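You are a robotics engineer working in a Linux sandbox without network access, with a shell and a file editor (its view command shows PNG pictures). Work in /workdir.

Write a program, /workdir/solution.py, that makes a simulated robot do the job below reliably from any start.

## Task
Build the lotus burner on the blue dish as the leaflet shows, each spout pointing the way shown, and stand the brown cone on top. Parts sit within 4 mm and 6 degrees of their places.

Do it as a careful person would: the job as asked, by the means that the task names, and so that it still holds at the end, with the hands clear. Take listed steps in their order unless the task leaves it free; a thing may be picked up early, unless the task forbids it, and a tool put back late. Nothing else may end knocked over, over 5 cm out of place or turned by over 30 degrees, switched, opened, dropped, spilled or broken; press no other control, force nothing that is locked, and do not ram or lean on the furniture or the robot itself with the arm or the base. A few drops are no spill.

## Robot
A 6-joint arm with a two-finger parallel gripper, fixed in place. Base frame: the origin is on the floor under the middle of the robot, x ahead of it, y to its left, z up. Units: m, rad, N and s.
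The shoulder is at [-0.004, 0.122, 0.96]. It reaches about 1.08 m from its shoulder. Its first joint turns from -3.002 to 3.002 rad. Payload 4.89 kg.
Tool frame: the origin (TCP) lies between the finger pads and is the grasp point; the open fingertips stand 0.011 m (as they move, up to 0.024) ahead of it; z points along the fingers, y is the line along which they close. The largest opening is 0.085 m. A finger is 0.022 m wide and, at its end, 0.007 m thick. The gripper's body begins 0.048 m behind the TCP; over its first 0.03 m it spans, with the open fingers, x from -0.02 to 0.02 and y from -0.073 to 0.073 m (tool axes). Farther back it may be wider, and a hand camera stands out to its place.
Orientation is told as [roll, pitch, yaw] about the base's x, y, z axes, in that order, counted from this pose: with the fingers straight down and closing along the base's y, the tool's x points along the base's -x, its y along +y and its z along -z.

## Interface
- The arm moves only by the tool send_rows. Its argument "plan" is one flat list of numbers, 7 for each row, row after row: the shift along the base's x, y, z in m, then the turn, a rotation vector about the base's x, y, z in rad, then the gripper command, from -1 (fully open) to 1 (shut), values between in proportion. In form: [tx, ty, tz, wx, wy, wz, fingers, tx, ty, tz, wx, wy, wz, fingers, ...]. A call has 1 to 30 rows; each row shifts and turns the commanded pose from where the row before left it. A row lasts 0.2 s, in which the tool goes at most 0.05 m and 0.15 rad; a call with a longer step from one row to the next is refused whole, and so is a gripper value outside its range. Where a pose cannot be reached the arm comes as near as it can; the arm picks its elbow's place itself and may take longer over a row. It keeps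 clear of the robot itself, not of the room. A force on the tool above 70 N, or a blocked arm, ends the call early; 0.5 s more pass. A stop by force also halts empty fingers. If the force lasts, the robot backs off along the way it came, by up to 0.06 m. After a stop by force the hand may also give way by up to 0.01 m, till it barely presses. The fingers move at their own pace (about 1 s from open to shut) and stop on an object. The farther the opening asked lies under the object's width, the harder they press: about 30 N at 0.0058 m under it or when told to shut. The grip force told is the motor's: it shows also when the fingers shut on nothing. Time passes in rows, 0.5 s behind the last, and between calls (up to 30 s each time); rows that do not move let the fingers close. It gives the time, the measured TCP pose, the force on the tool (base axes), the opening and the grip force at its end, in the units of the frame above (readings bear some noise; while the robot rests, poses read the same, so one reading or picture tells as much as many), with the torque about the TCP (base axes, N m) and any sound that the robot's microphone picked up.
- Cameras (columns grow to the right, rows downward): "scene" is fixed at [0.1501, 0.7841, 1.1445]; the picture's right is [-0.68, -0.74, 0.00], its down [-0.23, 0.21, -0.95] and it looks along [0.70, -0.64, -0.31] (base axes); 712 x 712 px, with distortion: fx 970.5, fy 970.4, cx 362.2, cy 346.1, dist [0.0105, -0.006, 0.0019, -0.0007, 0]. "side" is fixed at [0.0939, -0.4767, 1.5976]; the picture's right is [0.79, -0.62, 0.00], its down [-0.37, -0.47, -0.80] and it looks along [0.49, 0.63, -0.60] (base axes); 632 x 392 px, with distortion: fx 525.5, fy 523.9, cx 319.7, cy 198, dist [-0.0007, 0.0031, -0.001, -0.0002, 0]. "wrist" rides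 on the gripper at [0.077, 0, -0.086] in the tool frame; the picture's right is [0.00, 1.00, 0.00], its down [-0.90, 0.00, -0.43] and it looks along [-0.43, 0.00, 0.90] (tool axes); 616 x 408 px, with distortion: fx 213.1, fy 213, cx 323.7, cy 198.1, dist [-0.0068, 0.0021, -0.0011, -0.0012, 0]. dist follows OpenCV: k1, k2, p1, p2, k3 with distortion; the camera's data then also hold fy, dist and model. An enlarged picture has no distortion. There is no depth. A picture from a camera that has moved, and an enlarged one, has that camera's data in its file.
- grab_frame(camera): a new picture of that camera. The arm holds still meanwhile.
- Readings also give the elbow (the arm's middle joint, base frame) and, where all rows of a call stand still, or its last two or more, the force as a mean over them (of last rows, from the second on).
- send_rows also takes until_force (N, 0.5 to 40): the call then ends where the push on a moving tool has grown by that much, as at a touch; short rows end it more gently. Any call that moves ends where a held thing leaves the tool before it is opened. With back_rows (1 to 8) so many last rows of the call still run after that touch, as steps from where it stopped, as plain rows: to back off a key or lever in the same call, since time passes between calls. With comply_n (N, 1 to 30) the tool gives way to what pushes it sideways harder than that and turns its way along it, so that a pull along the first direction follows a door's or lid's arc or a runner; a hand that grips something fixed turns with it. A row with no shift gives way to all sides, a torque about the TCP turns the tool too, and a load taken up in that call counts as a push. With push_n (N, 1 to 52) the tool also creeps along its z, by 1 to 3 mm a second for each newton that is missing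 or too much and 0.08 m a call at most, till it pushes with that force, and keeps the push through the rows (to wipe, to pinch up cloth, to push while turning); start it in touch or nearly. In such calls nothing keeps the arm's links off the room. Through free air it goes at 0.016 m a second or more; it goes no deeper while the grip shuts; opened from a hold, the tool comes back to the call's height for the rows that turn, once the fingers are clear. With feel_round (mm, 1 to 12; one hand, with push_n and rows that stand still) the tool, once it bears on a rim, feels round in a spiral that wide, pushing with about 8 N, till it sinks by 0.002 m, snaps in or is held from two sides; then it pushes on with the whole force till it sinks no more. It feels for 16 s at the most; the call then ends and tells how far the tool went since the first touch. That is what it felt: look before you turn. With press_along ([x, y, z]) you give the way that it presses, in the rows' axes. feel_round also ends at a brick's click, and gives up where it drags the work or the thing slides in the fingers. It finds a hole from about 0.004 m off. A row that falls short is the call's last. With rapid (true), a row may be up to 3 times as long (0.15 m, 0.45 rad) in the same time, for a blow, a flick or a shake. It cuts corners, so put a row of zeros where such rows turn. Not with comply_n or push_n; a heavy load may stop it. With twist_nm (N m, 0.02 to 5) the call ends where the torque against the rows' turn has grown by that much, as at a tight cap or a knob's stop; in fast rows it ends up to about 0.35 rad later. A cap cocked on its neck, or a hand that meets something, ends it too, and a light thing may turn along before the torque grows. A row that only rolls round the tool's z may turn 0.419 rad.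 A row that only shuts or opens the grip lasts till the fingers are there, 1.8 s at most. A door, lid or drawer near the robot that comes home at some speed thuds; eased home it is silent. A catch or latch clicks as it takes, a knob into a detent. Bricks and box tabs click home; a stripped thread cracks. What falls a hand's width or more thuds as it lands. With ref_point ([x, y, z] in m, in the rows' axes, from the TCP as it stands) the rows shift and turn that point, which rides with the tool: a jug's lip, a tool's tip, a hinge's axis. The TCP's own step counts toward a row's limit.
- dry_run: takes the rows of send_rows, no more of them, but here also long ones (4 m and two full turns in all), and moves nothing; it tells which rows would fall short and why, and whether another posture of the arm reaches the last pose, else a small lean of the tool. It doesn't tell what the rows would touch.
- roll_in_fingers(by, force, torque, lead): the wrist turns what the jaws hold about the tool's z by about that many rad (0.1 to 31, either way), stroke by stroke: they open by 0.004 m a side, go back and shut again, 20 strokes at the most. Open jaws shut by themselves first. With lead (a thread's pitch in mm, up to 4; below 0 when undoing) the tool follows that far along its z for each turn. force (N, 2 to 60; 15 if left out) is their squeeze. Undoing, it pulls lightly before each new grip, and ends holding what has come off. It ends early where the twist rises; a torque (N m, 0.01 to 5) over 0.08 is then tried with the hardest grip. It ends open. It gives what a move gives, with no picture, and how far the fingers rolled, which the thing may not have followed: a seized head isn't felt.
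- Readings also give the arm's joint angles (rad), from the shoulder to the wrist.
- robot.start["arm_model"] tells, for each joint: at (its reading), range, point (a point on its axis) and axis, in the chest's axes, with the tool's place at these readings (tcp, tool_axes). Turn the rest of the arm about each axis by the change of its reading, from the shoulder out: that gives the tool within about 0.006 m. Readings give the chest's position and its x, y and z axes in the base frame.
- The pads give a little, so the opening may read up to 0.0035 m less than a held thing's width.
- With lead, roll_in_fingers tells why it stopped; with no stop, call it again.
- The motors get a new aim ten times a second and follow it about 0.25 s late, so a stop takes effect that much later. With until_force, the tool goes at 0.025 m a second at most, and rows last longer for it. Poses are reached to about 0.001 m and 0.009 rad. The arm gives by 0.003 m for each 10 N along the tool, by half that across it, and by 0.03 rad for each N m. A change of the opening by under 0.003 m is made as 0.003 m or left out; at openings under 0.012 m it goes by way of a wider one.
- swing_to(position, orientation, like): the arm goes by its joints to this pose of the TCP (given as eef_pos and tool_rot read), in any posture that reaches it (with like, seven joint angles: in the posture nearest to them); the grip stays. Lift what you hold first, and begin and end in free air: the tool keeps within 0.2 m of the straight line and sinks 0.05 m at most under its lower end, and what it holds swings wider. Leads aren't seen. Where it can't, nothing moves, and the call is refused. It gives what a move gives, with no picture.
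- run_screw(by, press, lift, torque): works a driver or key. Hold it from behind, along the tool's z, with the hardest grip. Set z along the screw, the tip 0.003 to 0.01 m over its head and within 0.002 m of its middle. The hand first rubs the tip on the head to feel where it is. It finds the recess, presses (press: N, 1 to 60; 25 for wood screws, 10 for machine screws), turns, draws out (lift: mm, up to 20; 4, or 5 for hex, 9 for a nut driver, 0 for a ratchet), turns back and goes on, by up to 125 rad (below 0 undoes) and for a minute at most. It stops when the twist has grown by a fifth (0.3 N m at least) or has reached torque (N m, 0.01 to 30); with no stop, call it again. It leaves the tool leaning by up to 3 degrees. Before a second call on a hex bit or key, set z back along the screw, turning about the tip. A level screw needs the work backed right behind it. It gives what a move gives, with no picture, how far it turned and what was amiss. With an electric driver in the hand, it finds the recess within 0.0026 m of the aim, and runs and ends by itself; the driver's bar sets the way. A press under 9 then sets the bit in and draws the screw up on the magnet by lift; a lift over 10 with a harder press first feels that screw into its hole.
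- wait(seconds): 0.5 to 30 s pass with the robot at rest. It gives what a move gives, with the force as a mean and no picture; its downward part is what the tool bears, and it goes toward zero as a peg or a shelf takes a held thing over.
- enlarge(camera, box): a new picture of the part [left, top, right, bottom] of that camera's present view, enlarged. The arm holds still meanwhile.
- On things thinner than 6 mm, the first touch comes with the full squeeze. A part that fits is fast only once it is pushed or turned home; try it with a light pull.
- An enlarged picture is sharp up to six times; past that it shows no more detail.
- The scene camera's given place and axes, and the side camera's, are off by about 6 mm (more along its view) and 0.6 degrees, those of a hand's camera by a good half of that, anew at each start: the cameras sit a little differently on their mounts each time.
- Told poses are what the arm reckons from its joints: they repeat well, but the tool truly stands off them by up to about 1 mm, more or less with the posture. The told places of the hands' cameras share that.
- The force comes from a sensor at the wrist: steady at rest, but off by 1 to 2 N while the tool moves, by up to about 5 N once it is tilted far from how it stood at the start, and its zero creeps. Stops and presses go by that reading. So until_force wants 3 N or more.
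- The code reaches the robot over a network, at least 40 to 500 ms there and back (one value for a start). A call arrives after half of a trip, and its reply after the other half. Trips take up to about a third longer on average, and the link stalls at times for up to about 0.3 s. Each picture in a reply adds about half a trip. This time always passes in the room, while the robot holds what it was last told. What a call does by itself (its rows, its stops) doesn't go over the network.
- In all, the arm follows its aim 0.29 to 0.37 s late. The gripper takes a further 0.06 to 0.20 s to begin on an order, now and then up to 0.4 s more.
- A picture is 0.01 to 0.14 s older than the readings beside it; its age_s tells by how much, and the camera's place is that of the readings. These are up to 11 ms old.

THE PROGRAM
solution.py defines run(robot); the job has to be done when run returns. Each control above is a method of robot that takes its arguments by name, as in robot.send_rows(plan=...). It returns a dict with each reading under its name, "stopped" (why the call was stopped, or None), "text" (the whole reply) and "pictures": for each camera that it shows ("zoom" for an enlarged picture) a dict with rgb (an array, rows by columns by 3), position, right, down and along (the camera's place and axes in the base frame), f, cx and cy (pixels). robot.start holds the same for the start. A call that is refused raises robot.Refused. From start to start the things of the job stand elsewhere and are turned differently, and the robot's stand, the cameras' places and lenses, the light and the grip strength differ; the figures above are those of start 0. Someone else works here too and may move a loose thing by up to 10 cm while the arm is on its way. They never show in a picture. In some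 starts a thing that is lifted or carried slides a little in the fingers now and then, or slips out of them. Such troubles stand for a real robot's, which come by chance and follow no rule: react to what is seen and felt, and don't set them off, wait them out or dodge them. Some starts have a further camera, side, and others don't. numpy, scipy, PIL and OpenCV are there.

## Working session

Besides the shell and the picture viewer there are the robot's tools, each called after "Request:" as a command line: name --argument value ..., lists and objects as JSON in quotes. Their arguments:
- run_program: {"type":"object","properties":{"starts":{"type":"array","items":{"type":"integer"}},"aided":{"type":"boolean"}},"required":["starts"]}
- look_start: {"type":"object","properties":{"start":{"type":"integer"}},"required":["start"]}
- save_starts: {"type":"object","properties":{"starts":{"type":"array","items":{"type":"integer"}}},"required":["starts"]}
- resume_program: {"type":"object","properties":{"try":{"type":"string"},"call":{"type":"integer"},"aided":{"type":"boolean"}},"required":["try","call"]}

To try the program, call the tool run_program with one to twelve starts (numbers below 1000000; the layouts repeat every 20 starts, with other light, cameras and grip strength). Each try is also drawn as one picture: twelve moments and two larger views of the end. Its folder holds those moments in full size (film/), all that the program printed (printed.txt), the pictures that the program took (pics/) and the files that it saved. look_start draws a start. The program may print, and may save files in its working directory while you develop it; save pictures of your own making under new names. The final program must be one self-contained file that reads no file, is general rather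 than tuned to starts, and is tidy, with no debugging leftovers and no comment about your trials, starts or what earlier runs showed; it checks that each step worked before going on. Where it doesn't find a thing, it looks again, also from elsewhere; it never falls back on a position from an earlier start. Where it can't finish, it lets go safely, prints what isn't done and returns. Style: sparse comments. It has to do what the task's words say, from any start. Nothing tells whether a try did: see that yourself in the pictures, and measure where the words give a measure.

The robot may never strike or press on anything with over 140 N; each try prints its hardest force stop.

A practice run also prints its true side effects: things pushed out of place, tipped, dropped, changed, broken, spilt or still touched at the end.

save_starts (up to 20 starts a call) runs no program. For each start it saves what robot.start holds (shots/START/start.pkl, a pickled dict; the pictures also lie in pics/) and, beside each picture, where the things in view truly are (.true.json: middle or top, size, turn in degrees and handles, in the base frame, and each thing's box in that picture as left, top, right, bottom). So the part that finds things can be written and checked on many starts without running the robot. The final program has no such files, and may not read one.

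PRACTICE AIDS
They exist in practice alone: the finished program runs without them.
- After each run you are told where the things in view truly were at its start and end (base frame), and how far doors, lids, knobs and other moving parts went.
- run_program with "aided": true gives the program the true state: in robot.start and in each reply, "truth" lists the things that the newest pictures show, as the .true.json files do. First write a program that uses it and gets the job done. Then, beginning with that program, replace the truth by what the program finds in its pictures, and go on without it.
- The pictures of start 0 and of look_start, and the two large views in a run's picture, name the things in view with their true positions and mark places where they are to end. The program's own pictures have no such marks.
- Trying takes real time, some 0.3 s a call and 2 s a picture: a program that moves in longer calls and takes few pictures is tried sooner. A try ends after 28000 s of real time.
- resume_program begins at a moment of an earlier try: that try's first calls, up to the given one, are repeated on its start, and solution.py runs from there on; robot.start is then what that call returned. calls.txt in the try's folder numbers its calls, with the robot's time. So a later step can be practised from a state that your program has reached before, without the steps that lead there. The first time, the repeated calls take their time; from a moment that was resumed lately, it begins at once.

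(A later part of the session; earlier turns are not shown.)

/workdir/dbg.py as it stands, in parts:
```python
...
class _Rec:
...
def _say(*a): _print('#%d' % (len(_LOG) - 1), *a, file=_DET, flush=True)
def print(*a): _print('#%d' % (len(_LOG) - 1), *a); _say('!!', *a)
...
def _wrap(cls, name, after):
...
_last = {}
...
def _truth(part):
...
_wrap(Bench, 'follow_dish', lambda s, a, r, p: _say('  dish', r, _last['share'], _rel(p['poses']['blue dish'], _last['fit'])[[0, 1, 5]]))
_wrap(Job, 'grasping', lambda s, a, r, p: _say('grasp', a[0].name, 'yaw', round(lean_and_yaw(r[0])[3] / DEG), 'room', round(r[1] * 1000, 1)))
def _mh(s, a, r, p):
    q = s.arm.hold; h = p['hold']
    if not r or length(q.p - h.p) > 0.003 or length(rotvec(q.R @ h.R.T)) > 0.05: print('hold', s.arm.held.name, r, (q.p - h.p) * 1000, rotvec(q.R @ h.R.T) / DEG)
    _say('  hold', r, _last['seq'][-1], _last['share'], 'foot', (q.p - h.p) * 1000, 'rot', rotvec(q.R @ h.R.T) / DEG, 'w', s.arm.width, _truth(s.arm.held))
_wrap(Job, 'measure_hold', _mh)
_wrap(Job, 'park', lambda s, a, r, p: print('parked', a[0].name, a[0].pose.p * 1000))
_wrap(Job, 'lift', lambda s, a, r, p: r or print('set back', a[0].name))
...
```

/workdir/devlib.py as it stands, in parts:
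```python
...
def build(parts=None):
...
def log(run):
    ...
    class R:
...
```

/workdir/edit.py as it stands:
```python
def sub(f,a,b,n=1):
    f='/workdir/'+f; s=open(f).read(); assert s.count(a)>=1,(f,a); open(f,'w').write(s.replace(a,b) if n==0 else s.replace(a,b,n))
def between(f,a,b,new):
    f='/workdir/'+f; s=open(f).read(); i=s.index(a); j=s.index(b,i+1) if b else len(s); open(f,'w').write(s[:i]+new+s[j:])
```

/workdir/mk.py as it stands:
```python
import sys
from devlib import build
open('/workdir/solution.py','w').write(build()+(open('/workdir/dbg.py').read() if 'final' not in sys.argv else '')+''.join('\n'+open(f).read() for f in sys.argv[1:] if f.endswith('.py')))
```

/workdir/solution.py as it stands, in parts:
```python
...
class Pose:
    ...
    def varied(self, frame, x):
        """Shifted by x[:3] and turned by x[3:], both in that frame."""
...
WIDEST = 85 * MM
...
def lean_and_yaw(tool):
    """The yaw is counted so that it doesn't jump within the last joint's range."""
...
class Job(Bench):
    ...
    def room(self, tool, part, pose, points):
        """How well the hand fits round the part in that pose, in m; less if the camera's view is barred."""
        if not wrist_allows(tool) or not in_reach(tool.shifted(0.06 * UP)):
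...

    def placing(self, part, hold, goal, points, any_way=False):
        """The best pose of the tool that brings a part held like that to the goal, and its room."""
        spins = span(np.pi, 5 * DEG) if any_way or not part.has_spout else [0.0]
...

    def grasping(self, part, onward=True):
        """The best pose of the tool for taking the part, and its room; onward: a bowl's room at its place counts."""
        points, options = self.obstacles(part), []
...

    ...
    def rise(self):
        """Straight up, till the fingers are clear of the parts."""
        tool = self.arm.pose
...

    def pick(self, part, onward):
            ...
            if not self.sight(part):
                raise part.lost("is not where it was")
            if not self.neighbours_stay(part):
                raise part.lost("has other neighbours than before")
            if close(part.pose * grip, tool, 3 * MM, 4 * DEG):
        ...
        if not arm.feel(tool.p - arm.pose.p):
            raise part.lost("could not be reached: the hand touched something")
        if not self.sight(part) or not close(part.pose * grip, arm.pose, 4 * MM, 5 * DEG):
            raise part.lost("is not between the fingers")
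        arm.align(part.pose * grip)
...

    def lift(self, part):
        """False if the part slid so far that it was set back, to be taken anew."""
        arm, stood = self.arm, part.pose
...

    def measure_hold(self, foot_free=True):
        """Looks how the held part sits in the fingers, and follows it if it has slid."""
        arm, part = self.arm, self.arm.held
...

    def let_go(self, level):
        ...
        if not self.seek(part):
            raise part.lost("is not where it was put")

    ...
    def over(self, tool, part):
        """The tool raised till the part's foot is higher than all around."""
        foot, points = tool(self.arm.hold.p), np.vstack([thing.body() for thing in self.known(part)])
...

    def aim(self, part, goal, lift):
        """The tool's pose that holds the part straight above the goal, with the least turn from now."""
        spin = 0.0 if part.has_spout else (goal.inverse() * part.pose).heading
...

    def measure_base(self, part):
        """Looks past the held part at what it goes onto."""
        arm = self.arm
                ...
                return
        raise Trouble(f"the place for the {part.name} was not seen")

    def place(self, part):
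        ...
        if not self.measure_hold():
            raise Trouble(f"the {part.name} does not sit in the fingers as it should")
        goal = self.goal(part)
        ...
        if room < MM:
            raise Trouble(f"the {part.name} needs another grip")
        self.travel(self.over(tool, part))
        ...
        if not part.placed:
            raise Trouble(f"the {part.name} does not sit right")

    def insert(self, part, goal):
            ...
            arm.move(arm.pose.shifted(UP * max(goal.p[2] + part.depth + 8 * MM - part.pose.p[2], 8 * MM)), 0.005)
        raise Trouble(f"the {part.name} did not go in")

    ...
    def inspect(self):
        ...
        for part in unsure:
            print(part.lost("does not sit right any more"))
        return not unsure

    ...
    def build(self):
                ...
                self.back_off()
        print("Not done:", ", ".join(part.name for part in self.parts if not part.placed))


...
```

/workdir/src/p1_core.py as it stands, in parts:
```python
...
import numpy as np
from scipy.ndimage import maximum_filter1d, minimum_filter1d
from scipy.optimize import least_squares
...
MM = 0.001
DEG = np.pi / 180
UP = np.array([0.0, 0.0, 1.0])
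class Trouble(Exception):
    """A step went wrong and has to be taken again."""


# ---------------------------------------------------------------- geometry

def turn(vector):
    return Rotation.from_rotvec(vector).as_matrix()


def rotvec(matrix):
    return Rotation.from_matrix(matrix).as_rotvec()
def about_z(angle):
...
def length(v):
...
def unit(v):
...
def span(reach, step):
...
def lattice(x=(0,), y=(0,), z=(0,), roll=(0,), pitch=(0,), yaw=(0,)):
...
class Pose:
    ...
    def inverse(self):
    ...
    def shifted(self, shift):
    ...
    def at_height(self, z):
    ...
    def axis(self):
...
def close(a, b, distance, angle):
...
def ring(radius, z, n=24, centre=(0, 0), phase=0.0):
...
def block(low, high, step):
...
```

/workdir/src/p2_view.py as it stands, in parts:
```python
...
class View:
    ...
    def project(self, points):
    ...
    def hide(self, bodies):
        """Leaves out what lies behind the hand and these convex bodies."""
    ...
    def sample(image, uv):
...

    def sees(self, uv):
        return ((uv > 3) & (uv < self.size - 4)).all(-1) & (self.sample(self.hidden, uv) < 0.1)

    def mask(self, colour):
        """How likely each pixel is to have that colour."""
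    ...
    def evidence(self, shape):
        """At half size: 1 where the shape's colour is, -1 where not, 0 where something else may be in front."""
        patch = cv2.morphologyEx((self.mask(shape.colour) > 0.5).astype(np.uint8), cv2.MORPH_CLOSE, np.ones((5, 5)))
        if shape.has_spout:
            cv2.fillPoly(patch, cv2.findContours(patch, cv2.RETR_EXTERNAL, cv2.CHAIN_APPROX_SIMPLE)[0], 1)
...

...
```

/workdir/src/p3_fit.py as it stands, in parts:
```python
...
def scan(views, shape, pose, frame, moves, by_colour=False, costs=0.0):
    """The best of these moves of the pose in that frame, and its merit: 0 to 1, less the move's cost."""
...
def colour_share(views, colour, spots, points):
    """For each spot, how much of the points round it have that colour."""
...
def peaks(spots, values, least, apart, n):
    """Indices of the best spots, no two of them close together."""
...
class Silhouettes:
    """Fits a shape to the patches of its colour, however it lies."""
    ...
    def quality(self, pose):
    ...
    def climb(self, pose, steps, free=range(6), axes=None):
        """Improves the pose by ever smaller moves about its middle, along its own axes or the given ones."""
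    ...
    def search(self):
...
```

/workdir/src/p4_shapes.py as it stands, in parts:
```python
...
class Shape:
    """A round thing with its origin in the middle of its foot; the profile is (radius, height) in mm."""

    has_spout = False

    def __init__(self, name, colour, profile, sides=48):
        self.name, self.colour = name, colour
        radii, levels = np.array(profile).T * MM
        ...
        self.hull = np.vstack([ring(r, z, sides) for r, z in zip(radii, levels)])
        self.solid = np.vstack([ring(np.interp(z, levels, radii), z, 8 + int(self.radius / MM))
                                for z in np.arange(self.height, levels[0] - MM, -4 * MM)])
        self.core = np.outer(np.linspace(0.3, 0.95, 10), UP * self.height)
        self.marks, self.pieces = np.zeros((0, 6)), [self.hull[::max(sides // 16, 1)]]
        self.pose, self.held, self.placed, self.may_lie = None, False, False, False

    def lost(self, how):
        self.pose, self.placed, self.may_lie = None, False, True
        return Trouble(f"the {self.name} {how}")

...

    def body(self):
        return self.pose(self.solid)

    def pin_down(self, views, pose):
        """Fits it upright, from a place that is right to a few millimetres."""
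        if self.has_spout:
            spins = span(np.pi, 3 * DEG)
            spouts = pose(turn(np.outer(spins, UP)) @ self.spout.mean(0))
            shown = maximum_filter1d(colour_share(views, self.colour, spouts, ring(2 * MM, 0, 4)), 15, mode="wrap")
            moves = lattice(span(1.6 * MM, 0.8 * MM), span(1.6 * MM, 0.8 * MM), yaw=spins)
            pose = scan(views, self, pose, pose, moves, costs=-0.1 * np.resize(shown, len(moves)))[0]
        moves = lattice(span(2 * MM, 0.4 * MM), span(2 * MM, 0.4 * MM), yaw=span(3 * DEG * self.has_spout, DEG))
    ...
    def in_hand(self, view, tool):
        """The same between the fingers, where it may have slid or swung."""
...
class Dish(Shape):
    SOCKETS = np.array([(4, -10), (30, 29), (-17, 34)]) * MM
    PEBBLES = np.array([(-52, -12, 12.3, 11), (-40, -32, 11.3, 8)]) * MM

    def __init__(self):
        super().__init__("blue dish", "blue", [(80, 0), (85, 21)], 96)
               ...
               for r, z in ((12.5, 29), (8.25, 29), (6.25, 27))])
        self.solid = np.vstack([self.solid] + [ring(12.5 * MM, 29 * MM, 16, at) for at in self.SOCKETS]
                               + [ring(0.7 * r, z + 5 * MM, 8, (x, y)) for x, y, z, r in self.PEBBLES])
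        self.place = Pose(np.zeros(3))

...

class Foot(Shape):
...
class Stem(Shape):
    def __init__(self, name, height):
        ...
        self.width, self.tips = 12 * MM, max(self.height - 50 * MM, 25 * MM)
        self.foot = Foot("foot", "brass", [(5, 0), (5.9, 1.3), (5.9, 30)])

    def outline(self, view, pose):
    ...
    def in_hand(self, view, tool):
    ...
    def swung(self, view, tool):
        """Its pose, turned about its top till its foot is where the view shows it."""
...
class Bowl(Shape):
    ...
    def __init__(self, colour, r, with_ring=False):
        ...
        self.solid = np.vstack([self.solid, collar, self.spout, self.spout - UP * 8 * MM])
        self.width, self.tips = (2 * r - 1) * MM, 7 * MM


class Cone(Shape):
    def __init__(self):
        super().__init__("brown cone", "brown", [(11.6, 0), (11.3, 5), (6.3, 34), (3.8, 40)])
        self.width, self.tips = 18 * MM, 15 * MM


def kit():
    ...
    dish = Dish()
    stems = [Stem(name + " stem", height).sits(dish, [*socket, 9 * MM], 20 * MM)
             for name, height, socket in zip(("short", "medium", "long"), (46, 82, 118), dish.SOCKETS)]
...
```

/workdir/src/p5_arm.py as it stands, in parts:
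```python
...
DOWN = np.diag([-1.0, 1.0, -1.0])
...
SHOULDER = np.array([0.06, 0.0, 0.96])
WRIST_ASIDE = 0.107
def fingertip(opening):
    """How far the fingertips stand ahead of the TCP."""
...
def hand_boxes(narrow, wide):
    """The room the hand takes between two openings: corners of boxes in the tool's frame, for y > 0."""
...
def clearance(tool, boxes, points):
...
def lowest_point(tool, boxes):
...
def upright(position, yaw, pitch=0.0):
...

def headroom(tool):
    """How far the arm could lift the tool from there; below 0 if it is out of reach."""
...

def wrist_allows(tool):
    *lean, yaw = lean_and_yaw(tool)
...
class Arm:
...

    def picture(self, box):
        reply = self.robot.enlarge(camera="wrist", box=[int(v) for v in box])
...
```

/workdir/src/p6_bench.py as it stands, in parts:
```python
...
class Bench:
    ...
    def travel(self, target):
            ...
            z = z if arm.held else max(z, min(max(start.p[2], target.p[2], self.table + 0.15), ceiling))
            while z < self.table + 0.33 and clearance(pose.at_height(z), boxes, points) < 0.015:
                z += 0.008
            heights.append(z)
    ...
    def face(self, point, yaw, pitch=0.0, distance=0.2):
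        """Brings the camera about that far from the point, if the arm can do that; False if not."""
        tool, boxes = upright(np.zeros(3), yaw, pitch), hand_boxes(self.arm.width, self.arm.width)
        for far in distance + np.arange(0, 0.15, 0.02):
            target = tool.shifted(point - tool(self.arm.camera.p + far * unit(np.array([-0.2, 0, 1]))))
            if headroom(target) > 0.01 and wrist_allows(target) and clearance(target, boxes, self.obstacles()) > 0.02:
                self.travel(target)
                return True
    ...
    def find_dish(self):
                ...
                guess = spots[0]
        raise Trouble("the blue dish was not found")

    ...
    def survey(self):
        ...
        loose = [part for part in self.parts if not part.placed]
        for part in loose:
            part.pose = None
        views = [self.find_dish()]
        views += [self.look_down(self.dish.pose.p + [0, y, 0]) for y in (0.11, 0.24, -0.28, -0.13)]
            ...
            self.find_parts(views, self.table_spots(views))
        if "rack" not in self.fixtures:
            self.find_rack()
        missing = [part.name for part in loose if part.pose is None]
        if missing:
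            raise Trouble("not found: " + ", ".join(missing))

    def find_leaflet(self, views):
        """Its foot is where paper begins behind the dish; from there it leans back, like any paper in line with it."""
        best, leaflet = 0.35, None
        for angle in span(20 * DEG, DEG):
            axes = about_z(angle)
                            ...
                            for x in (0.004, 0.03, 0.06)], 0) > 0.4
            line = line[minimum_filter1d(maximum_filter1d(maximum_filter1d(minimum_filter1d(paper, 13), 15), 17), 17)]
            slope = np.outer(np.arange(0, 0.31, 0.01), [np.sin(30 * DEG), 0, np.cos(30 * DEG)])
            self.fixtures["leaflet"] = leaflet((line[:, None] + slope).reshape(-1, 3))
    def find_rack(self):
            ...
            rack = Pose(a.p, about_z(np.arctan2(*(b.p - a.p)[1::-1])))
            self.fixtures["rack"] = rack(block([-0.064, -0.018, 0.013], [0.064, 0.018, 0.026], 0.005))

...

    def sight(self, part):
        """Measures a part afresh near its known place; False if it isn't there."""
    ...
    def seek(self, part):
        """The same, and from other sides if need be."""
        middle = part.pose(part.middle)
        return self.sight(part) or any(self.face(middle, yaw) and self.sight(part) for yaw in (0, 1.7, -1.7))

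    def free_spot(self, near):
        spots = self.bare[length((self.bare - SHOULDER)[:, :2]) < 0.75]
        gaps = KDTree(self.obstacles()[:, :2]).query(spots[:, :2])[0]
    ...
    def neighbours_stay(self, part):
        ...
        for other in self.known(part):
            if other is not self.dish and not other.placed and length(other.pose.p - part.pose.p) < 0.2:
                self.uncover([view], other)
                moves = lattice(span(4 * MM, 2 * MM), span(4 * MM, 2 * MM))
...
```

```bash
cd /workdir && cp -r src tmp/src_before_fallen && python3 - <<'E'
from edit import *
# ---- core / view
sub('src/p1_core.py','from scipy.ndimage import maximum_filter1d, minimum_filter1d','from scipy.ndimage import binary_closing, binary_dilation, binary_opening, maximum_filter1d, minimum_filter1d')
sub('src/p1_core.py','''    """A step went wrong and has to be taken again."""
''','''    """A step went wrong and has to be taken again."""

    weight = 1


class DeadEnd(Trouble):
    """Trying again is not likely to help."""

    weight = 5
''')
sub('src/p2_view.py','''        patch = cv2.morphologyEx((self.mask(shape.colour) > 0.5).astype(np.uint8), cv2.MORPH_CLOSE, np.ones((5, 5)))
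''','''        gaps = np.ones((2 * int(self.f / 160) + 1,) * 2)
        patch = cv2.morphologyEx((self.mask(shape.colour) > 0.5).astype(np.uint8), cv2.MORPH_CLOSE, gaps)
''')
# ---- shapes
sub('src/p4_shapes.py','''    def body(self):
        return self.pose(self.solid)
''','''    def body(self):
        return self.pose(self.solid)

    def ways_round(self):
        """Its pose, and any other that comes to the same."""
        return [self.pose]

    @property
    def fallen(self):
        return self.pose.tilt > DEG
''')
sub('src/p4_shapes.py','''        self.solid = np.vstack([self.solid] + [ring(12.5 * MM, 29 * MM, 16, at) for at in self.SOCKETS]
                               + [ring(0.7 * r, z + 5 * MM, 8, (x, y)) for x, y, z, r in self.PEBBLES])
''','''        self.solid = np.vstack(
            [self.solid, ring(80 * MM, 22 * MM, 120), ring(78 * MM, 14 * MM, 120)]
            + [ring(r * MM, z * MM, 20, at) for at in self.SOCKETS
               for r, z in ((8, 29), (12.5, 29), (12.5, 22), (12.5, 15))]
            + [ring(k * r, z + up * r, 12, (x, y)) for x, y, z, r in self.PEBBLES for k, up in ((1, 0), (0.6, 0.6))])
''')
sub('src/p4_shapes.py','''    PEBBLES = np.array([(-52, -12, 12.3, 11), (-40, -32, 11.3, 8)]) * MM
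''','''    PEBBLES = np.array([(-52, -12, 12.3, 11), (-40, -32, 11.3, 8)]) * MM
    FLOOR = 9 * MM
''')
sub('src/p4_shapes.py','[*socket, 9 * MM]','[*socket, dish.FLOOR]')
sub('src/p4_shapes.py','''        self.foot = Foot("foot", "brass", [(5, 0), (5.9, 1.3), (5.9, 30)])
''','''        self.waists, self.rests = self.height / 2 + span(self.height / 2 - 15 * MM, 12 * MM), (0, 90)
        self.foot = Foot("foot", "brass", [(5, 0), (5.9, 1.3), (5.9, 30)])

    def ways_round(self):
        return [self.pose, self.pose * Pose(UP * self.height, turn([np.pi, 0, 0]))]
''')
sub('src/p4_shapes.py','''        self.width, self.tips = (2 * r - 1) * MM, 7 * MM
''','''        self.width, self.tips, self.waists, self.rests = (2 * r - 1) * MM, 7 * MM, [24 * MM], (0, 50, 68, 80, 180)
''')
sub('src/p4_shapes.py','''        self.width, self.tips = 18 * MM, 15 * MM
''','''        self.width, self.tips, self.waists, self.rests = 18 * MM, 15 * MM, [18 * MM, 22 * MM], (0, 100)
''')
sub('src/p4_shapes.py','''    """A round thing with its origin in the middle of its foot; the profile is (radius, height) in mm."""
''','''    """A round thing with its origin in the middle of its foot; the profile is (radius, height) in mm.

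    A part also has its width in the fingers, the height of the fingertips when it is taken standing (tips),
    the heights at which it is taken lying (waists) and the tilts in degrees at which it can be set down (rests).
    """
''')
# ---- arm
between('src/p5_arm.py','def headroom(tool):','def wrist_allows','''def wrist_joints(tool):
    """The middles of the three housings behind the hand, the forearm's end last."""
    wrist = tool([0, 0, -0.242])
    ahead, left, _ = about_z(bearing(wrist)).T
    inner = wrist - 0.1 * unit(np.cross(tool.axis, left))
    return np.array([wrist, inner, inner - WRIST_ASIDE * left])


def wrist_clearance(tool, points):
    return length(points[:, None] - wrist_joints(tool)).min(initial=1.0) - 0.07


def headroom(tool):
    """How far the arm could lift the tool from there; below 0 if it is out of reach."""
    *flat, z = wrist_joints(tool)[2] - SHOULDER
    return np.sqrt(max(0.808 ** 2 - np.dot(flat, flat), 0)) - abs(z)


def way_out(tool):
    """As near to straight up as open fingers can go past a thing between them."""
    return unit(UP - tool.R[2, 1] * tool.R[:, 1])


''')
E
cat > tmp/a.py <<'E'
import sys; sys.path.insert(0,'/workdir')
from devlib import *
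exec(build())
def old(tool):
    wrist = tool([0, 0, -0.242])
    x, _, z = (wrist - SHOULDER) @ about_z(bearing(wrist))
    lean = np.arctan2(tool.axis @ about_z(bearing(wrist))[:, 0], -tool.axis[2])
    return np.sqrt(max(0.808 ** 2 - (x - 0.1 * np.cos(lean)) ** 2, 0)) - abs(z - 0.1 * np.sin(lean))
for p,y,t in (([0.7,0.2,0.8],0,0),([0.85,-0.01,1.02],0,0.27),([0.7,0.3,0.76],1.2,-0.8),([0.7,0.3,0.76],0,-0.8)):
    T=upright(p,y,t); print(old(T),headroom(T),wrist_joints(T).round(3).tolist())
L=log('011_start134'); m=L[0][2]['arm_model']; print(m); 
a=Arm(type('R',(),{'start':{**L[0][2],'pictures':{'wrist':{**L[0][3]['wrist'],'rgb':cv2.imdecode(L[0][3]['wrist']['rgb'],1)}}}})); print(wrist_joints(a.pose)-[0,0,0.96])
E
python3 tmp/a.py
```

```text
0.4986022312360253 0.4986022312359284 [[0.7, 0.2, 1.042], [0.601, 0.186, 1.042], [0.616, 0.08, 1.042]]
-0.02268783746125147 -0.022687837461469185 [[0.915, -0.01, 1.253], [0.819, 0.003, 1.28], [0.804, -0.103, 1.28]]
0.5707853844019035 0.5707853844018618 [[0.637, 0.138, 0.929], [0.545, 0.133, 0.89], [0.551, 0.026, 0.89]]
0.5553395468830374 0.5553395468830553 [[0.526, 0.3, 0.929], [0.459, 0.273, 0.859], [0.499, 0.174, 0.859]]
{'at': [1.04371, -0.09879, 0.0, 1.85057, 1.75196, 1.57062, 1.04388], 'range': [[-2.96706, 2.96706], [-1.65806, 1.95477], [0.0, 0.0], [0.03491, 2.86234], [-1.15192, 4.76475], [-2.96706, 2.96706], [-3.05433, 3.05433]], 'point': [[0.06, 0.0, 0.0], [-0.0593, 0.0694, 0.0], [-0.0593, 0.0694, 0.0], [0.0329, -0.0327, 0.4229], [0.2268, 0.3005, 0.3524], [0.1171, 0.3644, 0.3524], [0.1674, 0.4509, 0.2524]], 'axis': [[0.0, 0.0, 1.0], [-0.8642, 0.5031, 0.0], [0.0, 0.0, 0.0], [-0.8642, 0.5031, 0.0], [0.8642, -0.5031, 0.0], [-0.5031, -0.8642, -0.0004], [0.0, 0.0004, -1.0]], 'slides': [False, False, False, False, False, False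, False], 'tcp': [0.1674, 0.451, 0.1104], 'tool_axes': [[-1.0, 0.0002, 0.0], [0.0002, 1.0, 0.0004], [0.0, 0.0004, -1.0]]}
[[0.17 0.45 0.35]
 [0.12 0.36 0.35]
 [0.22 0.31 0.35]]
```

```bash
cd /workdir && python3 - <<'E'
from edit import *
B='src/p6_bench.py'
sub(B,'''            while z < self.table + 0.33 and clearance(pose.at_height(z), boxes, points) < 0.015:
''','''            while z < self.table + 0.33 and min(clearance(pose.at_height(z), boxes, points),
                                                wrist_clearance(pose.at_height(z), points)) < 0.015:
''')
sub(B,'''            if headroom(target) > 0.01 and wrist_allows(target) and clearance(target, boxes, self.obstacles()) > 0.02:
''','''            room = min(clearance(target, boxes, points), wrist_clearance(target, points))
            if room > 0.02 and headroom(target) > 0.01 and wrist_allows(target):
''')
sub(B,'''        tool, boxes = upright(np.zeros(3), yaw, pitch), hand_boxes(self.arm.width, self.arm.width)
''','''        tool, points = upright(np.zeros(3), yaw, pitch), self.obstacles()
        boxes = hand_boxes(self.arm.width, self.arm.width)
''')
sub(B,'''        raise Trouble("the blue dish was not found")''','''        raise DeadEnd("the blue dish was not found")''')
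between(B,'''        if "rack" not in self.fixtures:''','''    def find_leaflet''','''        if "rack" not in self.fixtures:
            self.find_rack()
        for part in sorted(loose, key=lambda part: -part.height):
            if part.may_lie or part.pose is None:
                self.find_anyhow(part, views)
        missing = [part.name for part in loose if part.pose is None]
        if missing:
            raise DeadEnd("not found: " + ", ".join(missing))

''')
sub(B,'''            line = line[minimum_filter1d(maximum_filter1d(maximum_filter1d(minimum_filter1d(paper, 13), 15), 17), 17)]
''','''            line = line[binary_dilation(binary_closing(binary_opening(paper, np.ones(13)), np.ones(17)))]
''')
sub(B,'block([-0.064, -0.018, 0.013], [0.064, 0.018, 0.026], 0.005)','block([-0.064, -0.018, 0.006], [0.064, 0.018, 0.026], 0.005)')
sub(B,'''    def sight(self, part):''','''    def silhouettes(self, views, part, point):
        views = [view for view in views if view.within(view.project(point))]
        for view in views:
            view.hide([thing.body() for thing in self.known(part) if thing is not self.dish])
        return Silhouettes(views, part, point)

    def rough_poses(self, part, views):
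        """How the part might lie on the likeliest patches of its colour, best first."""
        spots = self.table_spots(views)
        over_dish = spots[0] * UP + block(self.dish.pose.p - 0.09, self.dish.pose.p + 0.09, 0.005)[::37] * [1, 1, 0]
        spots = np.vstack([spots + UP * z for z in (0.008, 0.024)]
                          + [over_dish + UP * z for z in np.arange(0.04, 0.16, 0.014)])
        for view in views:
            view.hide([t.body() for t in self.known(part) if part.colour == "brass" and t is not self.dish])
        merit = colour_share(views, part.colour, spots, block([-3 * MM] * 3, [3 * MM] * 3, 1.0))
        found = []
        for spot in spots[peaks(spots, merit, 0.25, 0.035, 10)]:
            shapes = self.silhouettes(views, part, spot)
            pose = shapes.search()
            found.append((shapes.quality(pose), pose))
            if found[-1][0] > 0.6:
                break
        return [pose for quality, pose in sorted(found, key=lambda t: -t[0]) if quality > 0.1]

    def find_anyhow(self, part, views):
        """Finds a part that may have fallen, by close looks from several sides."""
        standing = part.pose
        for part.pose in self.rough_poses(part, views)[:3]:
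            point = part.pose(part.middle)
            close_ups = [self.arm.close_up(point + ring(part.height / 2 + 0.03, 0), 0)
                         for yaw, pitch in ((0, 0.45), (-1.8, -0.45), (0, -0.45), (1.8, -0.45))
                         if self.face(point, yaw, pitch, 0.22)]
            shapes = self.silhouettes(close_ups if len(close_ups) > 2 else close_ups + views, part, point)
            part.pose = shapes.search()
            if shapes.quality(part.pose) > 0.35:
                return self.settle(part, shapes.views)
        part.pose = standing

    def floor(self, point):
        return self.table + self.dish.FLOOR * (length((point - self.dish.pose.p)[:2]) < 80 * MM)

    def settle(self, part, views):
        """Rests the part's pose on what is under it, and upright if it nearly is."""
        part.pose = pose = min(part.ways_round(), key=lambda pose: pose.tilt)
        if pose.tilt < 4 * DEG:
            self.uncover(views, part)
            pose = Pose(pose(part.middle) - part.middle, about_z(pose.heading))
            part.pose = scan(views, part, pose, pose, lattice(span(2 * MM, MM), span(2 * MM, MM),
                                                              np.arange(-30, 10) * MM))[0]
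        body = part.body()
        lowest = body[body[:, 2].argmin()]
        if lowest[2] < self.floor(lowest) + 2.5 * MM:
            part.pose = part.pose.shifted(UP * (self.floor(lowest) - lowest[2]))
        if not part.fallen:
            part.pose = part.pin_down(views, part.pose)
            part.placed = self.sits_right(part)

    def sits_right(self, part):
        error = (self.dish.pose * part.place).inverse() * part.pose
        return length(error.p) < 3.5 * MM and error.tilt < 5 * DEG and abs(error.heading) * part.has_spout < 3.5 * DEG

    def sight(self, part):''')
sub(B,'''        over_dish = spots[0] * UP + block(self.dish.pose.p - 0.09, self.dish.pose.p + 0.09, 0.005)[::37] * [1, 1, 0]
        spots = np.vstack([spots + UP * z for z in (0.008, 0.024)]
                          + [over_dish + UP * z for z in np.arange(0.04, 0.16, 0.014)])
''','''        over_dish = self.dish.pose(block([-0.085, -0.085, 0.008], [0.085, 0.085, 0.16], 0.006))
        spots = np.vstack([spots + UP * 0.008, spots + UP * 0.024, over_dish])
''')
between(B,'''        middle = part.pose(part.middle)
        return self.sight''','''    def free_spot''','''        middle = part.pose(part.middle)
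        return (self.arm.pose.tilt > 2.8 and self.sight(part)
                or any(self.face(middle, yaw) and self.sight(part) for yaw in (0, 1.7, -1.7)))

''')
sub(B,'''            if other is not self.dish and not other.placed and length(other.pose.p - part.pose.p) < 0.2:
''','''            if other is not self.dish and not (other.placed or other.fallen) and length(other.pose.p - part.pose.p) < 0.2:
''')
sub('src/p2_view.py','''    def sees(self, uv):
        return ((uv > 3) & (uv < self.size - 4)).all(-1) & (self.sample(self.hidden, uv) < 0.1)
''','''    def within(self, uv):
        return ((uv > 3) & (uv < self.size - 4)).all(-1)

    def sees(self, uv):
        return self.within(uv) & (self.sample(self.hidden, uv) < 0.1)
''')
E
cat > src/p7_job.py <<'E'
# ---------------------------------------------------------------- the job

PLAY = 12 * MM
STEEPEST = 60 * DEG


class Job(Bench):
    def goal(self, part):
        return Pose(part.base.pose(part.seat), self.dish.pose.R @ part.place.R)

    # Planning

    def room(self, tool, part, pose, points):
        """How well the hand fits round the part in that pose, in m; less if the camera's view is barred."""
        if not wrist_allows(tool) or headroom(tool) < 0.06:
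            return -1.0
        boxes = hand_boxes(part.width, part.width + PLAY)
        if part.has_spout:
            points = np.vstack([points, pose(part.spout)])
        points = points[points[:, 2] > lowest_point(tool, boxes) - 2 * MM]
        way = [tool.shifted(k * way_out(tool)) for k in (0, 0.012, 0.025, 0.045, 0.07, 0.1)]
        gap = min(12 * MM, wrist_clearance(tool, points), *(clearance(t, boxes, points) for t in way))
        top = tool.inverse()(pose(UP * part.height))[2]
        barred = clearance(tool, [((0, 0, -0.12), (0.07, 0.012, top - 8 * MM))], points) == 0
        effort = length(rotvec(tool.R @ self.arm.pose.R.T))
        return gap * (0.6 if barred else 1) - 0.2 * MM * effort

    def placing(self, part, hold, goal, points, any_way=False):
        """The best pose of the tool that brings a part held like that to the goal, and its room."""
        spins = span(np.pi, 5 * DEG) if any_way or not part.has_spout else [0.0]
        tools = [Pose(goal.p, about_z(spin) @ goal.R) * hold.inverse() for spin in spins]
        return max(((tool, self.room(tool, part, tool * hold, points)) for tool in tools), key=lambda t: t[1])

    def grasping(self, part, onward=True):
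        """The best pose of the tool for taking the part, and its room; onward: a bowl's room at its place counts."""
        if part.fallen:
            return self.grasping_fallen(part)
        points, options = self.obstacles(part), []
        for step, higher in itertools.product(range(70), (0, 7 * MM)):
            tool = upright(part.pose(UP * (part.tips + higher + fingertip(part.width))),
                           part.pose.heading + step * np.pi / 35)
            room = self.room(tool, part, part.pose, points)
            if part.has_spout and onward:
                room = min(room, self.placing(part, tool.inverse() * part.pose, self.goal(part), points)[1])
            on_flats = part.has_spout and step % 5 == 0
            options.append((room * (1.6 if on_flats else 1) * (0.6 if higher else 1), room, tool))
        _, room, tool = max(options, key=lambda t: t[0])
        return tool, room

    def resting(self, part, hold):
        """The most upright pose over the origin in which a part held like that can be set down, if any."""
        boxes = hand_boxes(part.width, part.width + PLAY)
        for tilt, sign in itertools.product(part.rests, (1, -1)):
            R = turn(sign * tilt * DEG * hold.R[1])
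            pose = Pose(-UP * (part.solid @ R[2]).min(), R)
            tool = pose * hold.inverse()
            if tool.tilt > np.pi - STEEPEST and lowest_point(tool, boxes) > 2 * MM:
                return pose

    def grasping_fallen(self, part):
        """Leans the tool toward the part's top, so that it can be set down more upright than it lies."""
        boxes, tip, options = hand_boxes(part.width, part.width + PLAY), fingertip(part.width), []
        for pose in part.ways_round():
            steepest = np.arctan2(pose.R[2, 1], pose.R[2, 0])
            for spin, lean in itertools.product(span(np.pi, 12 * DEG)[1:], span(150 * DEG, 5 * DEG)):
                R = pose.R @ about_z(steepest + spin) @ turn([0, lean, 0]) @ DOWN
                if -R[2, 2] < np.cos(STEEPEST) or abs(R[2, 1]) > 0.55:
                    continue
                for waist, depth in itertools.product(part.waists, (10 * MM, 5 * MM)):
                    point = pose(UP * waist)
                    tool = Pose(point - R[:, 2] * (tip - depth), R)
                    floor = max(self.floor(point), pose(part.solid)[:, 2].min()) + 1.3 * MM
                    tool = tool.shifted(way_out(tool) * max(floor - lowest_point(tool, boxes), 0) / way_out(tool)[2])
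                    x, _, z = tool.inverse()(point)
                    bite = min(11 * MM - abs(x), tip - z, 8 * MM)
                    rest = self.resting(part, tool.inverse() * pose) if bite > 2 * MM else None
                    if rest is not None:
                        gain = 1.0 if rest.tilt < DEG else 0.1 + 0.1 * (pose.tilt - rest.tilt)
                        strain = max(np.pi - tool.tilt, np.pi - (rest * pose.inverse() * tool).tilt)
                        merit = gain * np.sqrt(bite) * (1.6 - strain) * (1 - abs(R[2, 1]))
                        options.append((merit / (1 + 15 * abs(waist - part.height / 2)), tool, pose))
        points, best = self.obstacles(part), (0.0, None, part.pose, -1.0)
        for merit, tool, pose in sorted(options, key=lambda t: -t[0]):
            if merit > best[0]:
                room = self.room(tool, part, pose, points)
                best = max(best, (merit * min(room / (4 * MM), 1), tool, pose, room), key=lambda t: t[0])
        _, tool, part.pose, room = best
        return tool, room

    # Handling

    def rise(self):
        """Straight up, till the fingers are clear of the parts."""
        tool = self.arm.pose
        points = np.vstack([tool.p] + [t.body() for t in self.known() if not t.held])
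        top = points[length((points - tool.p)[:, :2]) < 0.12, 2].max()
        self.arm.move(tool.at_height(min(max(top, self.table + 0.1) + 0.04, tool.p[2] + headroom(tool))), 0.02)

    def pick(self, part, onward):
        arm = self.arm
        arm.open_to(part.width + PLAY)
        for _ in range(3):
            tool = self.grasping(part, onward)[0]
            grip = part.pose.inverse() * tool
            over = UP * (part.body()[:, 2].max() + 22 * MM - lowest_point(tool, hand_boxes(arm.width, arm.width)))
            self.travel(tool.shifted(over))
            if not self.sight(part):
                raise part.lost("is not where it was")
            if not self.neighbours_stay(part):
                raise part.lost("has other neighbours than before")
            if close(part.pose * grip, tool, 3 * MM, 4 * DEG):
                break
        tool = part.pose * grip
        arm.align(tool.shifted(over))
        if not arm.feel(tool.p - arm.pose.p):
            raise part.lost("could not be reached: the hand touched something")
        if not self.sight(part) or not close(part.pose * grip, arm.pose, 4 * MM, 5 * DEG):
            raise part.lost("is not between the fingers")
        arm.align(part.pose * grip)
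        arm.grasp(part)

    def pick_fallen(self, part, tool):
        arm = self.arm
        arm.open_to(part.width + PLAY)
        over = way_out(tool) * (part.body()[:, 2].max() + 25 * MM - lowest_point(tool, hand_boxes(arm.width, arm.width)))
        self.travel(tool.shifted(over))
        shapes = self.silhouettes([arm.close_up(part.body())], part, part.pose(part.middle))
        if shapes.quality(part.pose) < 0.25:
            raise part.lost("does not lie where it lay")
        arm.align(tool.shifted(over))
        if not arm.feel(tool.p - arm.pose.p):
            if length(tool.p - arm.pose.p) > 2.5 * MM:
                raise part.lost("could not be reached: the hand touched something")
            tool = arm.pose.shifted(UP * MM)
        arm.move(tool)
        arm.grasp(part)
        arm.move(arm.pose.shifted(over), 0.008)
        self.measure_hold()

    def lift(self, part):
        """False if the part slid so far that it was set back, to be taken anew."""
        arm, stood = self.arm, part.pose
        arm.move(arm.pose.shifted(UP * 55 * MM), 0.008)
        hold = arm.hold
        self.measure_hold(False)
        if arm.hold.p[2] - hold.p[2] < 0.55 * (part.height - part.tips):
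            return True
        arm.feel(UP * (stood.p[2] - part.pose.p[2] - 3 * MM), step=2 * MM)
        if part.pose.p[2] > stood.p[2] + 4 * MM:
            return True
        self.let_go(stood.p[2])
        return False

    def measure_hold(self, foot_free=True):
        """Looks how the held part sits in the fingers, and follows it if it has slid."""
        arm, part = self.arm, self.arm.held
        view = arm.close_up(np.vstack([part.body(), part.body() - 20 * MM * UP]), 8 * MM)
        if arm.hold.tilt > 160 * DEG:
            pose, seen = part.in_hand(view, arm.pose)
            if seen and foot_free and isinstance(part, Stem):
                part.pose = pose
                pose = part.swung(view, arm.pose)
        else:
            shapes = self.silhouettes([view], part, part.pose(part.middle))
            pose = shapes.climb(part.pose, (4 * MM, 2 * MM, MM), (0, 2, 4), arm.pose.R)
            seen = shapes.quality(pose) > shapes.quality(part.pose) + 0.25
        if seen:
            part.pose, arm.hold = pose, arm.pose.inverse() * pose
        return seen

    def let_go(self, level):
        """Opens, draws back and looks whether the part stands at that level."""
        arm, part = self.arm, self.arm.held
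        standing = part.pose.tilt < 15 * DEG
        if standing:
            part.pose = Pose([*part.pose.p[:2], level], about_z(part.pose.heading))
        arm.release(PLAY)
        above = part.body()[:, 2].max() + 22 * MM - lowest_point(arm.pose, hand_boxes(arm.width, arm.width))
        arm.move(arm.pose.shifted(UP * above), 0.01)
        if not standing:
            part.lost("lies on the table")
        elif not self.seek(part):
            raise part.lost("is not where it was put")

    def park(self, part):
        """Sets the held part down on a free spot of the table, as upright as the hand can."""
        arm, spot = self.arm, self.free_spot(part.pose.p)
        rest = self.resting(part, arm.hold) or Pose(-UP * (part.body() - part.pose.p)[:, 2].min(), part.pose.R)
        rest = rest.shifted(spot - rest(part.middle) * [1, 1, 0])
        tool = self.placing(part, arm.hold, rest, self.obstacles(), True)[0]
        rest = tool * arm.hold
        self.travel(tool.shifted(UP * 45 * MM))
        if arm.hold.tilt > 160 * DEG:
            self.measure_hold()
        arm.align(rest.shifted(UP * 25 * MM) * arm.hold.inverse())
        arm.feel(-UP * 32 * MM, step=2 * MM)
        self.let_go(self.table)

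    # Fitting a part

    def over(self, tool, part):
        """The tool raised till the part's foot is higher than all around."""
        foot, points = tool(self.arm.hold.p), np.vstack([thing.body() for thing in self.known(part)])
        return tool.shifted(UP * (points[length((points - foot)[:, :2]) < 0.1, 2].max() + 40 * MM - foot[2]))

    def aim(self, part, goal, lift):
        """The tool's pose that holds the part straight above the goal, with the least turn from now."""
        spin = 0.0 if part.has_spout else (goal.inverse() * part.pose).heading
        return goal * Pose(UP * lift, about_z(spin)) * self.arm.hold.inverse()

    def measure_base(self, part):
        """Looks past the held part at what it goes onto."""
        arm = self.arm
        for aside in (45 * MM, 65 * MM, 30 * MM):
            tool = self.over(self.placing(part, arm.hold, self.goal(part), self.obstacles())[0], part)
            tool = tool.shifted(-aside * unit(tool.R[:, 0] * [1, 1, 0]))
            while headroom(tool) < 0.01:
                tool = tool.shifted(-0.005 * unit(tool.p * [1, 1, 0]))
            self.travel(tool)
            if not self.follow_dish([arm.close_up(self.dish.pose(ring(0.065, 0.02)), 0)]):
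                self.find_dish()
            elif part.base is self.dish or self.sight(part.base):
                return
        raise Trouble(f"the place for the {part.name} was not seen")

    def place(self, part):
        arm = self.arm
        self.measure_base(part)
        if not self.measure_hold():
            raise Trouble(f"the {part.name} does not sit in the fingers as it should")
        goal = self.goal(part)
        tool, room = self.placing(part, arm.hold, goal, self.obstacles())
        if room < MM:
            raise Trouble(f"the {part.name} needs another grip")
        self.travel(self.over(tool, part))
        self.measure_hold()
        self.insert(part, goal)
        self.let_go(goal.p[2])
        part.placed = self.sits_right(part)
        if not part.placed:
            raise part.lost("does not sit right")

    def insert(self, part, goal):
        arm = self.arm
        arm.align(self.aim(part, goal, part.pose.p[2] - goal.p[2]), arm.hold.p)
        arm.feel(goal.p + UP * (part.depth + 6 * MM) - part.pose.p)
        for _ in range(3):
            self.measure_hold()
            arm.align(self.aim(part, goal, part.depth + 4 * MM), arm.hold.p)
            touched = not arm.feel(-UP * (part.depth + 10 * MM), 5, 2 * MM)
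            if touched and abs(part.pose.p[2] - goal.p[2]) < 3.5 * MM:
                return
            arm.move(arm.pose.shifted(UP * max(goal.p[2] + part.depth + 8 * MM - part.pose.p[2], 8 * MM)), 0.005)
        raise Trouble(f"the {part.name} did not go in")

    # The whole

    def wanted(self):
        """The parts that may be taken next: fallen ones first, then the stems in any order, then the rest in turn."""
        todo = [part for part in self.parts if not part.placed]
        too_early = [part for part in self.parts[max(self.parts.index(todo[0]), 3):] if part.placed]
        return ([part for part in todo if part.fallen] or too_early[-1:]
                or [part for part in todo if isinstance(part, Stem)] or todo[:1])

    def in_the_way(self, part):
        """The nearest part that can be taken away."""
        on_top = [other for other in self.parts[3:] if other.placed][-1:] or self.parts[:3]
        body = KDTree(part.body())
        gaps = {other: body.query(other.body())[0].min() for other in self.parts
                if other is not part and (other in on_top or not other.placed)}
        for other in sorted(gaps, key=gaps.get):
            if (other.placed or gaps[other] < 0.06) and self.grasping(other, False)[1] > 0:
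                return other
        raise DeadEnd(f"the hand has no room to take the {part.name}")

    def step(self):
        if self.arm.held:
            return self.park(self.arm.held)
        self.rise()
        if any(part.pose is None for part in self.parts):
            return self.survey()
        rooms = {part: min(self.grasping(part, False)[1], 8 * MM) for part in self.wanted()}
        part = max(rooms, key=rooms.get)
        onward = rooms[part] > 0 and not (part.placed or part.fallen) and self.grasping(part)[1] > 2 * MM
        if rooms[part] <= 0:
            part = self.in_the_way(part)
        if part.fallen:
            self.pick_fallen(part, self.grasping(part)[0])
            return self.park(part)
        self.pick(part, onward)
        if self.lift(part):
            self.place(part) if onward else self.park(part)

    def inspect(self):
        """Looks whether all still sits right; the bowls stand for the stems under them."""
        unsure = self.parts[3:]
        for yaw in (-0.4, 1.7, -1.7, 0.6, 2.5):
            if unsure and self.face(self.dish.pose([0, 0.015, 0.07]), yaw, 0, 0.22):
                self.follow_dish([self.arm.close_up(self.dish.pose(ring(0.065, 0.02)), 0)])
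                unsure = [part for part in unsure if not (self.sight(part) and self.sits_right(part))]
        if unsure:
            raise unsure[-1].lost("does not sit right any more")

    def back_off(self):
        arm = self.arm
        if not arm.held and arm.grip > 0.99:
            arm.open_to(arm.width + PLAY)
        arm.move(arm.pose.shifted(way_out(arm.pose) * np.clip(headroom(arm.pose), -0.01, 0.03)), 0.01)

    def attempt(self, action):
        """The weight of the trouble that it met, if any."""
        try:
            action()
            return 0
        except (Trouble, self.robot.Refused) as trouble:
            print(trouble)
            return getattr(trouble, "weight", 1)

    def build(self):
        patience = 18
        for _ in range(60):
            complete = all(part.placed for part in self.parts)
            trouble = self.attempt(self.inspect if complete else self.step)
            patience -= trouble
            if trouble:
                self.attempt(self.back_off)
            if complete and not trouble or patience <= 0:
                return

    def leave(self):
        arm = self.arm
        if arm.held:
            self.attempt(lambda: self.park(arm.held))
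        if arm.held:
            self.attempt(lambda: arm.feel(UP * (self.table - arm.pose.p[2])))
            self.attempt(lambda: arm.release(PLAY))
        self.attempt(self.rise)
        self.attempt(lambda: self.look_down(arm.pose.p - [0.06, 0, 0]))
        undone = [part.name for part in self.parts if not part.placed]
        print("Not done: " + ", ".join(undone) if undone else "The burner is built.")


def run(robot):
    job = Job(robot)
    job.build()
    job.leave()
E
python3 - <<'E'
from edit import *
sub('src/p5_arm.py','''    def picture(self, box):''','''    def grasp(self, part):
        self.open_to(0)
        if abs(self.width - part.width) > 4 * MM:
            raise part.lost("was not gripped properly")
        hold = self.pose.inverse() * part.pose
        self.held, self.hold, self.gripped = part, Pose(hold.p * [1, 0, 1], hold.R), self.width
        part.held, part.placed = True, False

    def release(self, play):
        self.held.held, self.held = False, None
        self.open_to(self.width + play)

    def picture(self, box):''')
E
```

```text
(no output)
```

```bash
cd /workdir && python3 - <<'E'
from edit import *
B='src/p6_bench.py'; J='src/p7_job.py'; S='src/p4_shapes.py'
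sub(S,'self.pose, self.held, self.placed, self.may_lie = None, False, False, False','self.pose, self.held, self.placed, self.in_doubt = None, False, False, False')
sub(S,'''        self.pose, self.placed, self.may_lie = None, False, True
''','''        self.placed, self.in_doubt = False, True
''')
sub(S,'return self.pose.tilt > DEG','return self.pose is not None and self.pose.tilt > DEG')
sub(B,'''        for part in loose:
            part.pose = None
''','''        for part in loose:
            part.pose, part.in_doubt = None, part.in_doubt or part.fallen
''')
sub(B,'''            if part.may_lie or part.pose is None:
                self.find_anyhow(part, views)
''','''            if part.in_doubt or part.pose is None:
                part.placed = self.at_its_place(part)
                if not part.placed:
                    self.find_anyhow(part, views)
                part.in_doubt = False
''')
between(B,'''    def find_anyhow''','''    def floor''','''    def at_its_place(self, part):
        elsewhere, part.pose = part.pose, self.dish.pose * part.place
        middle = part.pose(part.middle)
        sightings = (self.sight(part) and self.sits_right(part)
                     for yaw in (0, 1.7, -1.7) if self.face(middle, yaw, 0, 0.24))
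        if (part.base is self.dish or part.base.placed) and sum(sightings) > 1:
            return True
        part.pose = elsewhere
        return False

    def find_anyhow(self, part, views):
        """Finds a part that may have fallen, by close looks from several sides."""
        standing = part.pose
        for guess in [standing] * (standing is not None) + self.rough_poses(part, views)[:3]:
            part.pose, point = guess, guess(part.middle)
            close_ups = [self.arm.close_up(point + ring(part.height / 2 + 0.03, 0), 0)
                         for yaw, pitch in ((0, 0.45), (-1.8, -0.45), (0, -0.45), (1.8, -0.45))
                         if self.face(point, yaw, pitch, 0.22)]
            shapes = self.silhouettes(close_ups if len(close_ups) > 2 else close_ups + views, part, point)
            pose = shapes.search()
            if guess is standing and shapes.quality(guess) > max(shapes.quality(pose) - 0.15, 0.1):
                return
            if shapes.quality(pose) > 0.35:
                part.pose = pose
                return self.settle(part, shapes.views)
        part.pose = None

''')
sub(B,'''            part.pose = part.pin_down(views, part.pose)
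            part.placed = self.sits_right(part)
''','''            part.pose = part.pin_down(views, part.pose)
''')
sub(J,'''        tools = [Pose(goal.p, about_z(spin) @ goal.R) * hold.inverse() for spin in spins]
        return max(((tool, self.room(tool, part, tool * hold, points)) for tool in tools), key=lambda t: t[1])
''','''        options = []
        for spin in spins:
            pose = goal.varied(Pose(goal(part.middle)), [0, 0, 0, 0, 0, spin])
            awkward = max(pose.axis[:2] @ unit(pose.p[:2]) + 0.3, 0.3) - 0.3
            tool = pose * hold.inverse()
            options.append((tool, self.room(tool, part, pose, points) * (1 - 0.8 * awkward)))
        return max(options, key=lambda t: t[1])
''')
sub(J,'''            awkward = max(pose.axis[:2] @ unit(pose.p[:2]) + 0.3, 0.3) - 0.3
            tool = pose * hold.inverse()
            options.append((tool, self.room(tool, part, pose, points) * (1 - 0.8 * awkward)))
''','''            tool, top_away = pose * hold.inverse(), max(pose.axis[:2] @ unit(pose.p[:2]), 0)
            options.append((tool, self.room(tool, part, pose, points) * (1 - 0.8 * top_away)))
''')
sub(J,'''        if not standing:
            part.lost("lies on the table")
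        elif not self.seek(part):
''','''        part.in_doubt = not standing
        if standing and not self.seek(part):
''')
sub(J,'''        raise Trouble(f"the place for the {part.name} was not seen")''','''        raise part.base.lost(f"was not seen under the {part.name}")''')
sub(J,'if any(part.pose is None for part in self.parts):','if any(part.pose is None or part.in_doubt for part in self.parts):')
# dbg
sub('dbg.py',"_wrap(Job, 'park', lambda s, a, r, p: print('parked', a[0].name, a[0].pose.p * 1000))","""_wrap(Job, 'park', lambda s, a, r, p: print('parked', a[0].name, round(a[0].pose.tilt / DEG), 'true', _tt(a[0])))
def _tt(part):
    t = [t for n, t in _T.items() if n.startswith(part.name.split()[0])]; return t[0].get('tilt') if t else None
_q = {}
_srch = Silhouettes.search
def _s2(s):
    r = _srch(s); _q['q'] = round(s.quality(r), 2); _say('   search', s.shape.name, len(s.views), r(s.shape.middle) * 1000, round(r.tilt / DEG), _q['q']); return r
Silhouettes.search = _s2
_wrap(Bench, 'find_anyhow', lambda s, a, r, p: print('found', a[0].name, None if a[0].pose is None else round(a[0].pose.tilt / DEG), 'true', _tt(a[0]), 'q', _q.get('q'), _truth(a[0])[9:].split(']')[0]))
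_wrap(Job, 'in_the_way', lambda s, a, r, p: print('in the way of', a[0].name, ':', r.name))""")
sub('dbg.py',"_wrap(Job, 'grasping', lambda s, a, r, p: _say('grasp', a[0].name, 'yaw', round(lean_and_yaw(r[0])[3] / DEG), 'room', round(r[1] * 1000, 1)))","_wrap(Job, 'grasping', lambda s, a, r, p: _say('grasp', a[0].name, r[0] and ('yaw', round(lean_and_yaw(r[0])[3] / DEG), 'lean', round(180 - r[0].tilt / DEG), 'in part', round(180 - (a[0].pose.inverse() * r[0]).tilt / DEG)), 'room', round(r[1] * 1000, 1)))")
sub('dbg.py',"    if not r or length(q.p - h.p)","    if (not r and h.tilt > 2.8) or length(q.p - h.p)")
sub('dbg.py',"_say('  hold', r, _last['seq'][-1]","_say('  hold' if h.tilt > 2.8 else '  leaning hold', r, _last['seq'][-1]")
E
cat > x3.py <<'E'
# fault injector: lets chosen parts fall once
_DROP = {'p': 0.45}
_getattr = _Rec.__getattr__
def _ga(s, n):
    f = _getattr(s, n)
    if n != 'send_rows': return f
    def g(**k):
        if 'rng' not in _DROP:
            rng = _DROP['rng'] = np.random.default_rng(int(abs(sum(s.start['pictures']['scene']['position'])) * 1e6))
            _DROP['plan'] = {q.name: [rng.choice([0, 1, 1, 1, 1, 2]), rng.uniform(0.1, 0.9)] for q in _J[0].parts if rng.random() < _DROP['p']}
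        arm = _J[0].arm; rows = np.reshape(k['plan'], (-1, 7))
        if arm.held and arm.held.name in _DROP['plan'] and len(rows) > 2 and 'until_force' not in k:
            d = _DROP['plan'][arm.held.name]; d[0] -= 1
            if d[0] < 0:
                del _DROP['plan'][arm.held.name]
                m = max(int((d[1] if len(rows) > 7 else 0.9) * min(len(rows), 27)), 1); rows = rows[:m + 1].copy()
                rows[-1, 6] = 1 - 2 * (arm.width + 0.005) / WIDEST
                f(plan=rows.ravel().tolist()); s.wait(seconds=0.5)
                o = dict(f(plan=[0, 0, 0, 0, 0, 0, 1])); o['stopped'] = 'the held thing left the tool'
                _say('DROPPED', arm.held.name)
                return o
        return f(**k)
    return g
_Rec.__getattr__ = _ga
E
cat t14.py | head -40; python3 mk.py x3.py && python3 -c "import ast;ast.parse(open('solution.py').read())"
```

```text
from devlib import *
import json,time
exec(build())
# planner on the true layouts
import re
for r in sorted(glob.glob('runs/005*')+glob.glob('runs/00[78]*'))[:]:
    L=pickle.load(open(r+'/log.pkl','rb'))
    if r[5:8]=='005': T=L[-1][1]; T=T if isinstance(T,dict) else {t['name']:t for t in T}
    else:
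        T={}
        for l in L[:27]:
            for t in l[2].get('truth',[]): T[t['name']]=t
    j=restore(globals(),log('008_start113'),25); j.table=0.74; j.fixtures={}
    g=lambda n:[t for k,t in T.items() if k.startswith(n.split()[0])][0]
    t=g('blue'); j.dish.pose=Pose([*t['centre'][:2],.74],about_z(t['yaw']*DEG))
    for p in j.parts:
        t=g(p.name); R=about_z(t['yaw']*DEG); p.pose=Pose(np.array([*t['centre'][:2],.74])-R[:,0]*.006*p.has_spout,R); p.placed=False
    j.find_rack(); j.fixtures['leaflet']=j.dish.pose(block([-.28,0.105,0],[.28,.105,0],.005)[:,None]+np.outer(np.arange(0,.31,.01),[0,.5,.866])).reshape(-1,3)
    out=[]; t0=time.time()
    while not all(p.placed for p in j.parts):
        p=j.next_part(); tool,room=j.grasping(p); hold=tool.inverse()*p.pose; _,r2=j.placing(p,hold,j.goal(p),j.obstacles(p))
        out.append('%s %.0f/%.0f%s'%(p.name[:3],room*1000,r2*1000,'(%d)'%round((tool*Pose([0,0,0],DOWN)).inverse().__mul__(p.pose).heading/DEG) if p.has_spout else ''))
        p.pose=j.goal(p); p.placed=True
    print(r[-3:],' '.join(out),round(time.time()-t0,1))
```

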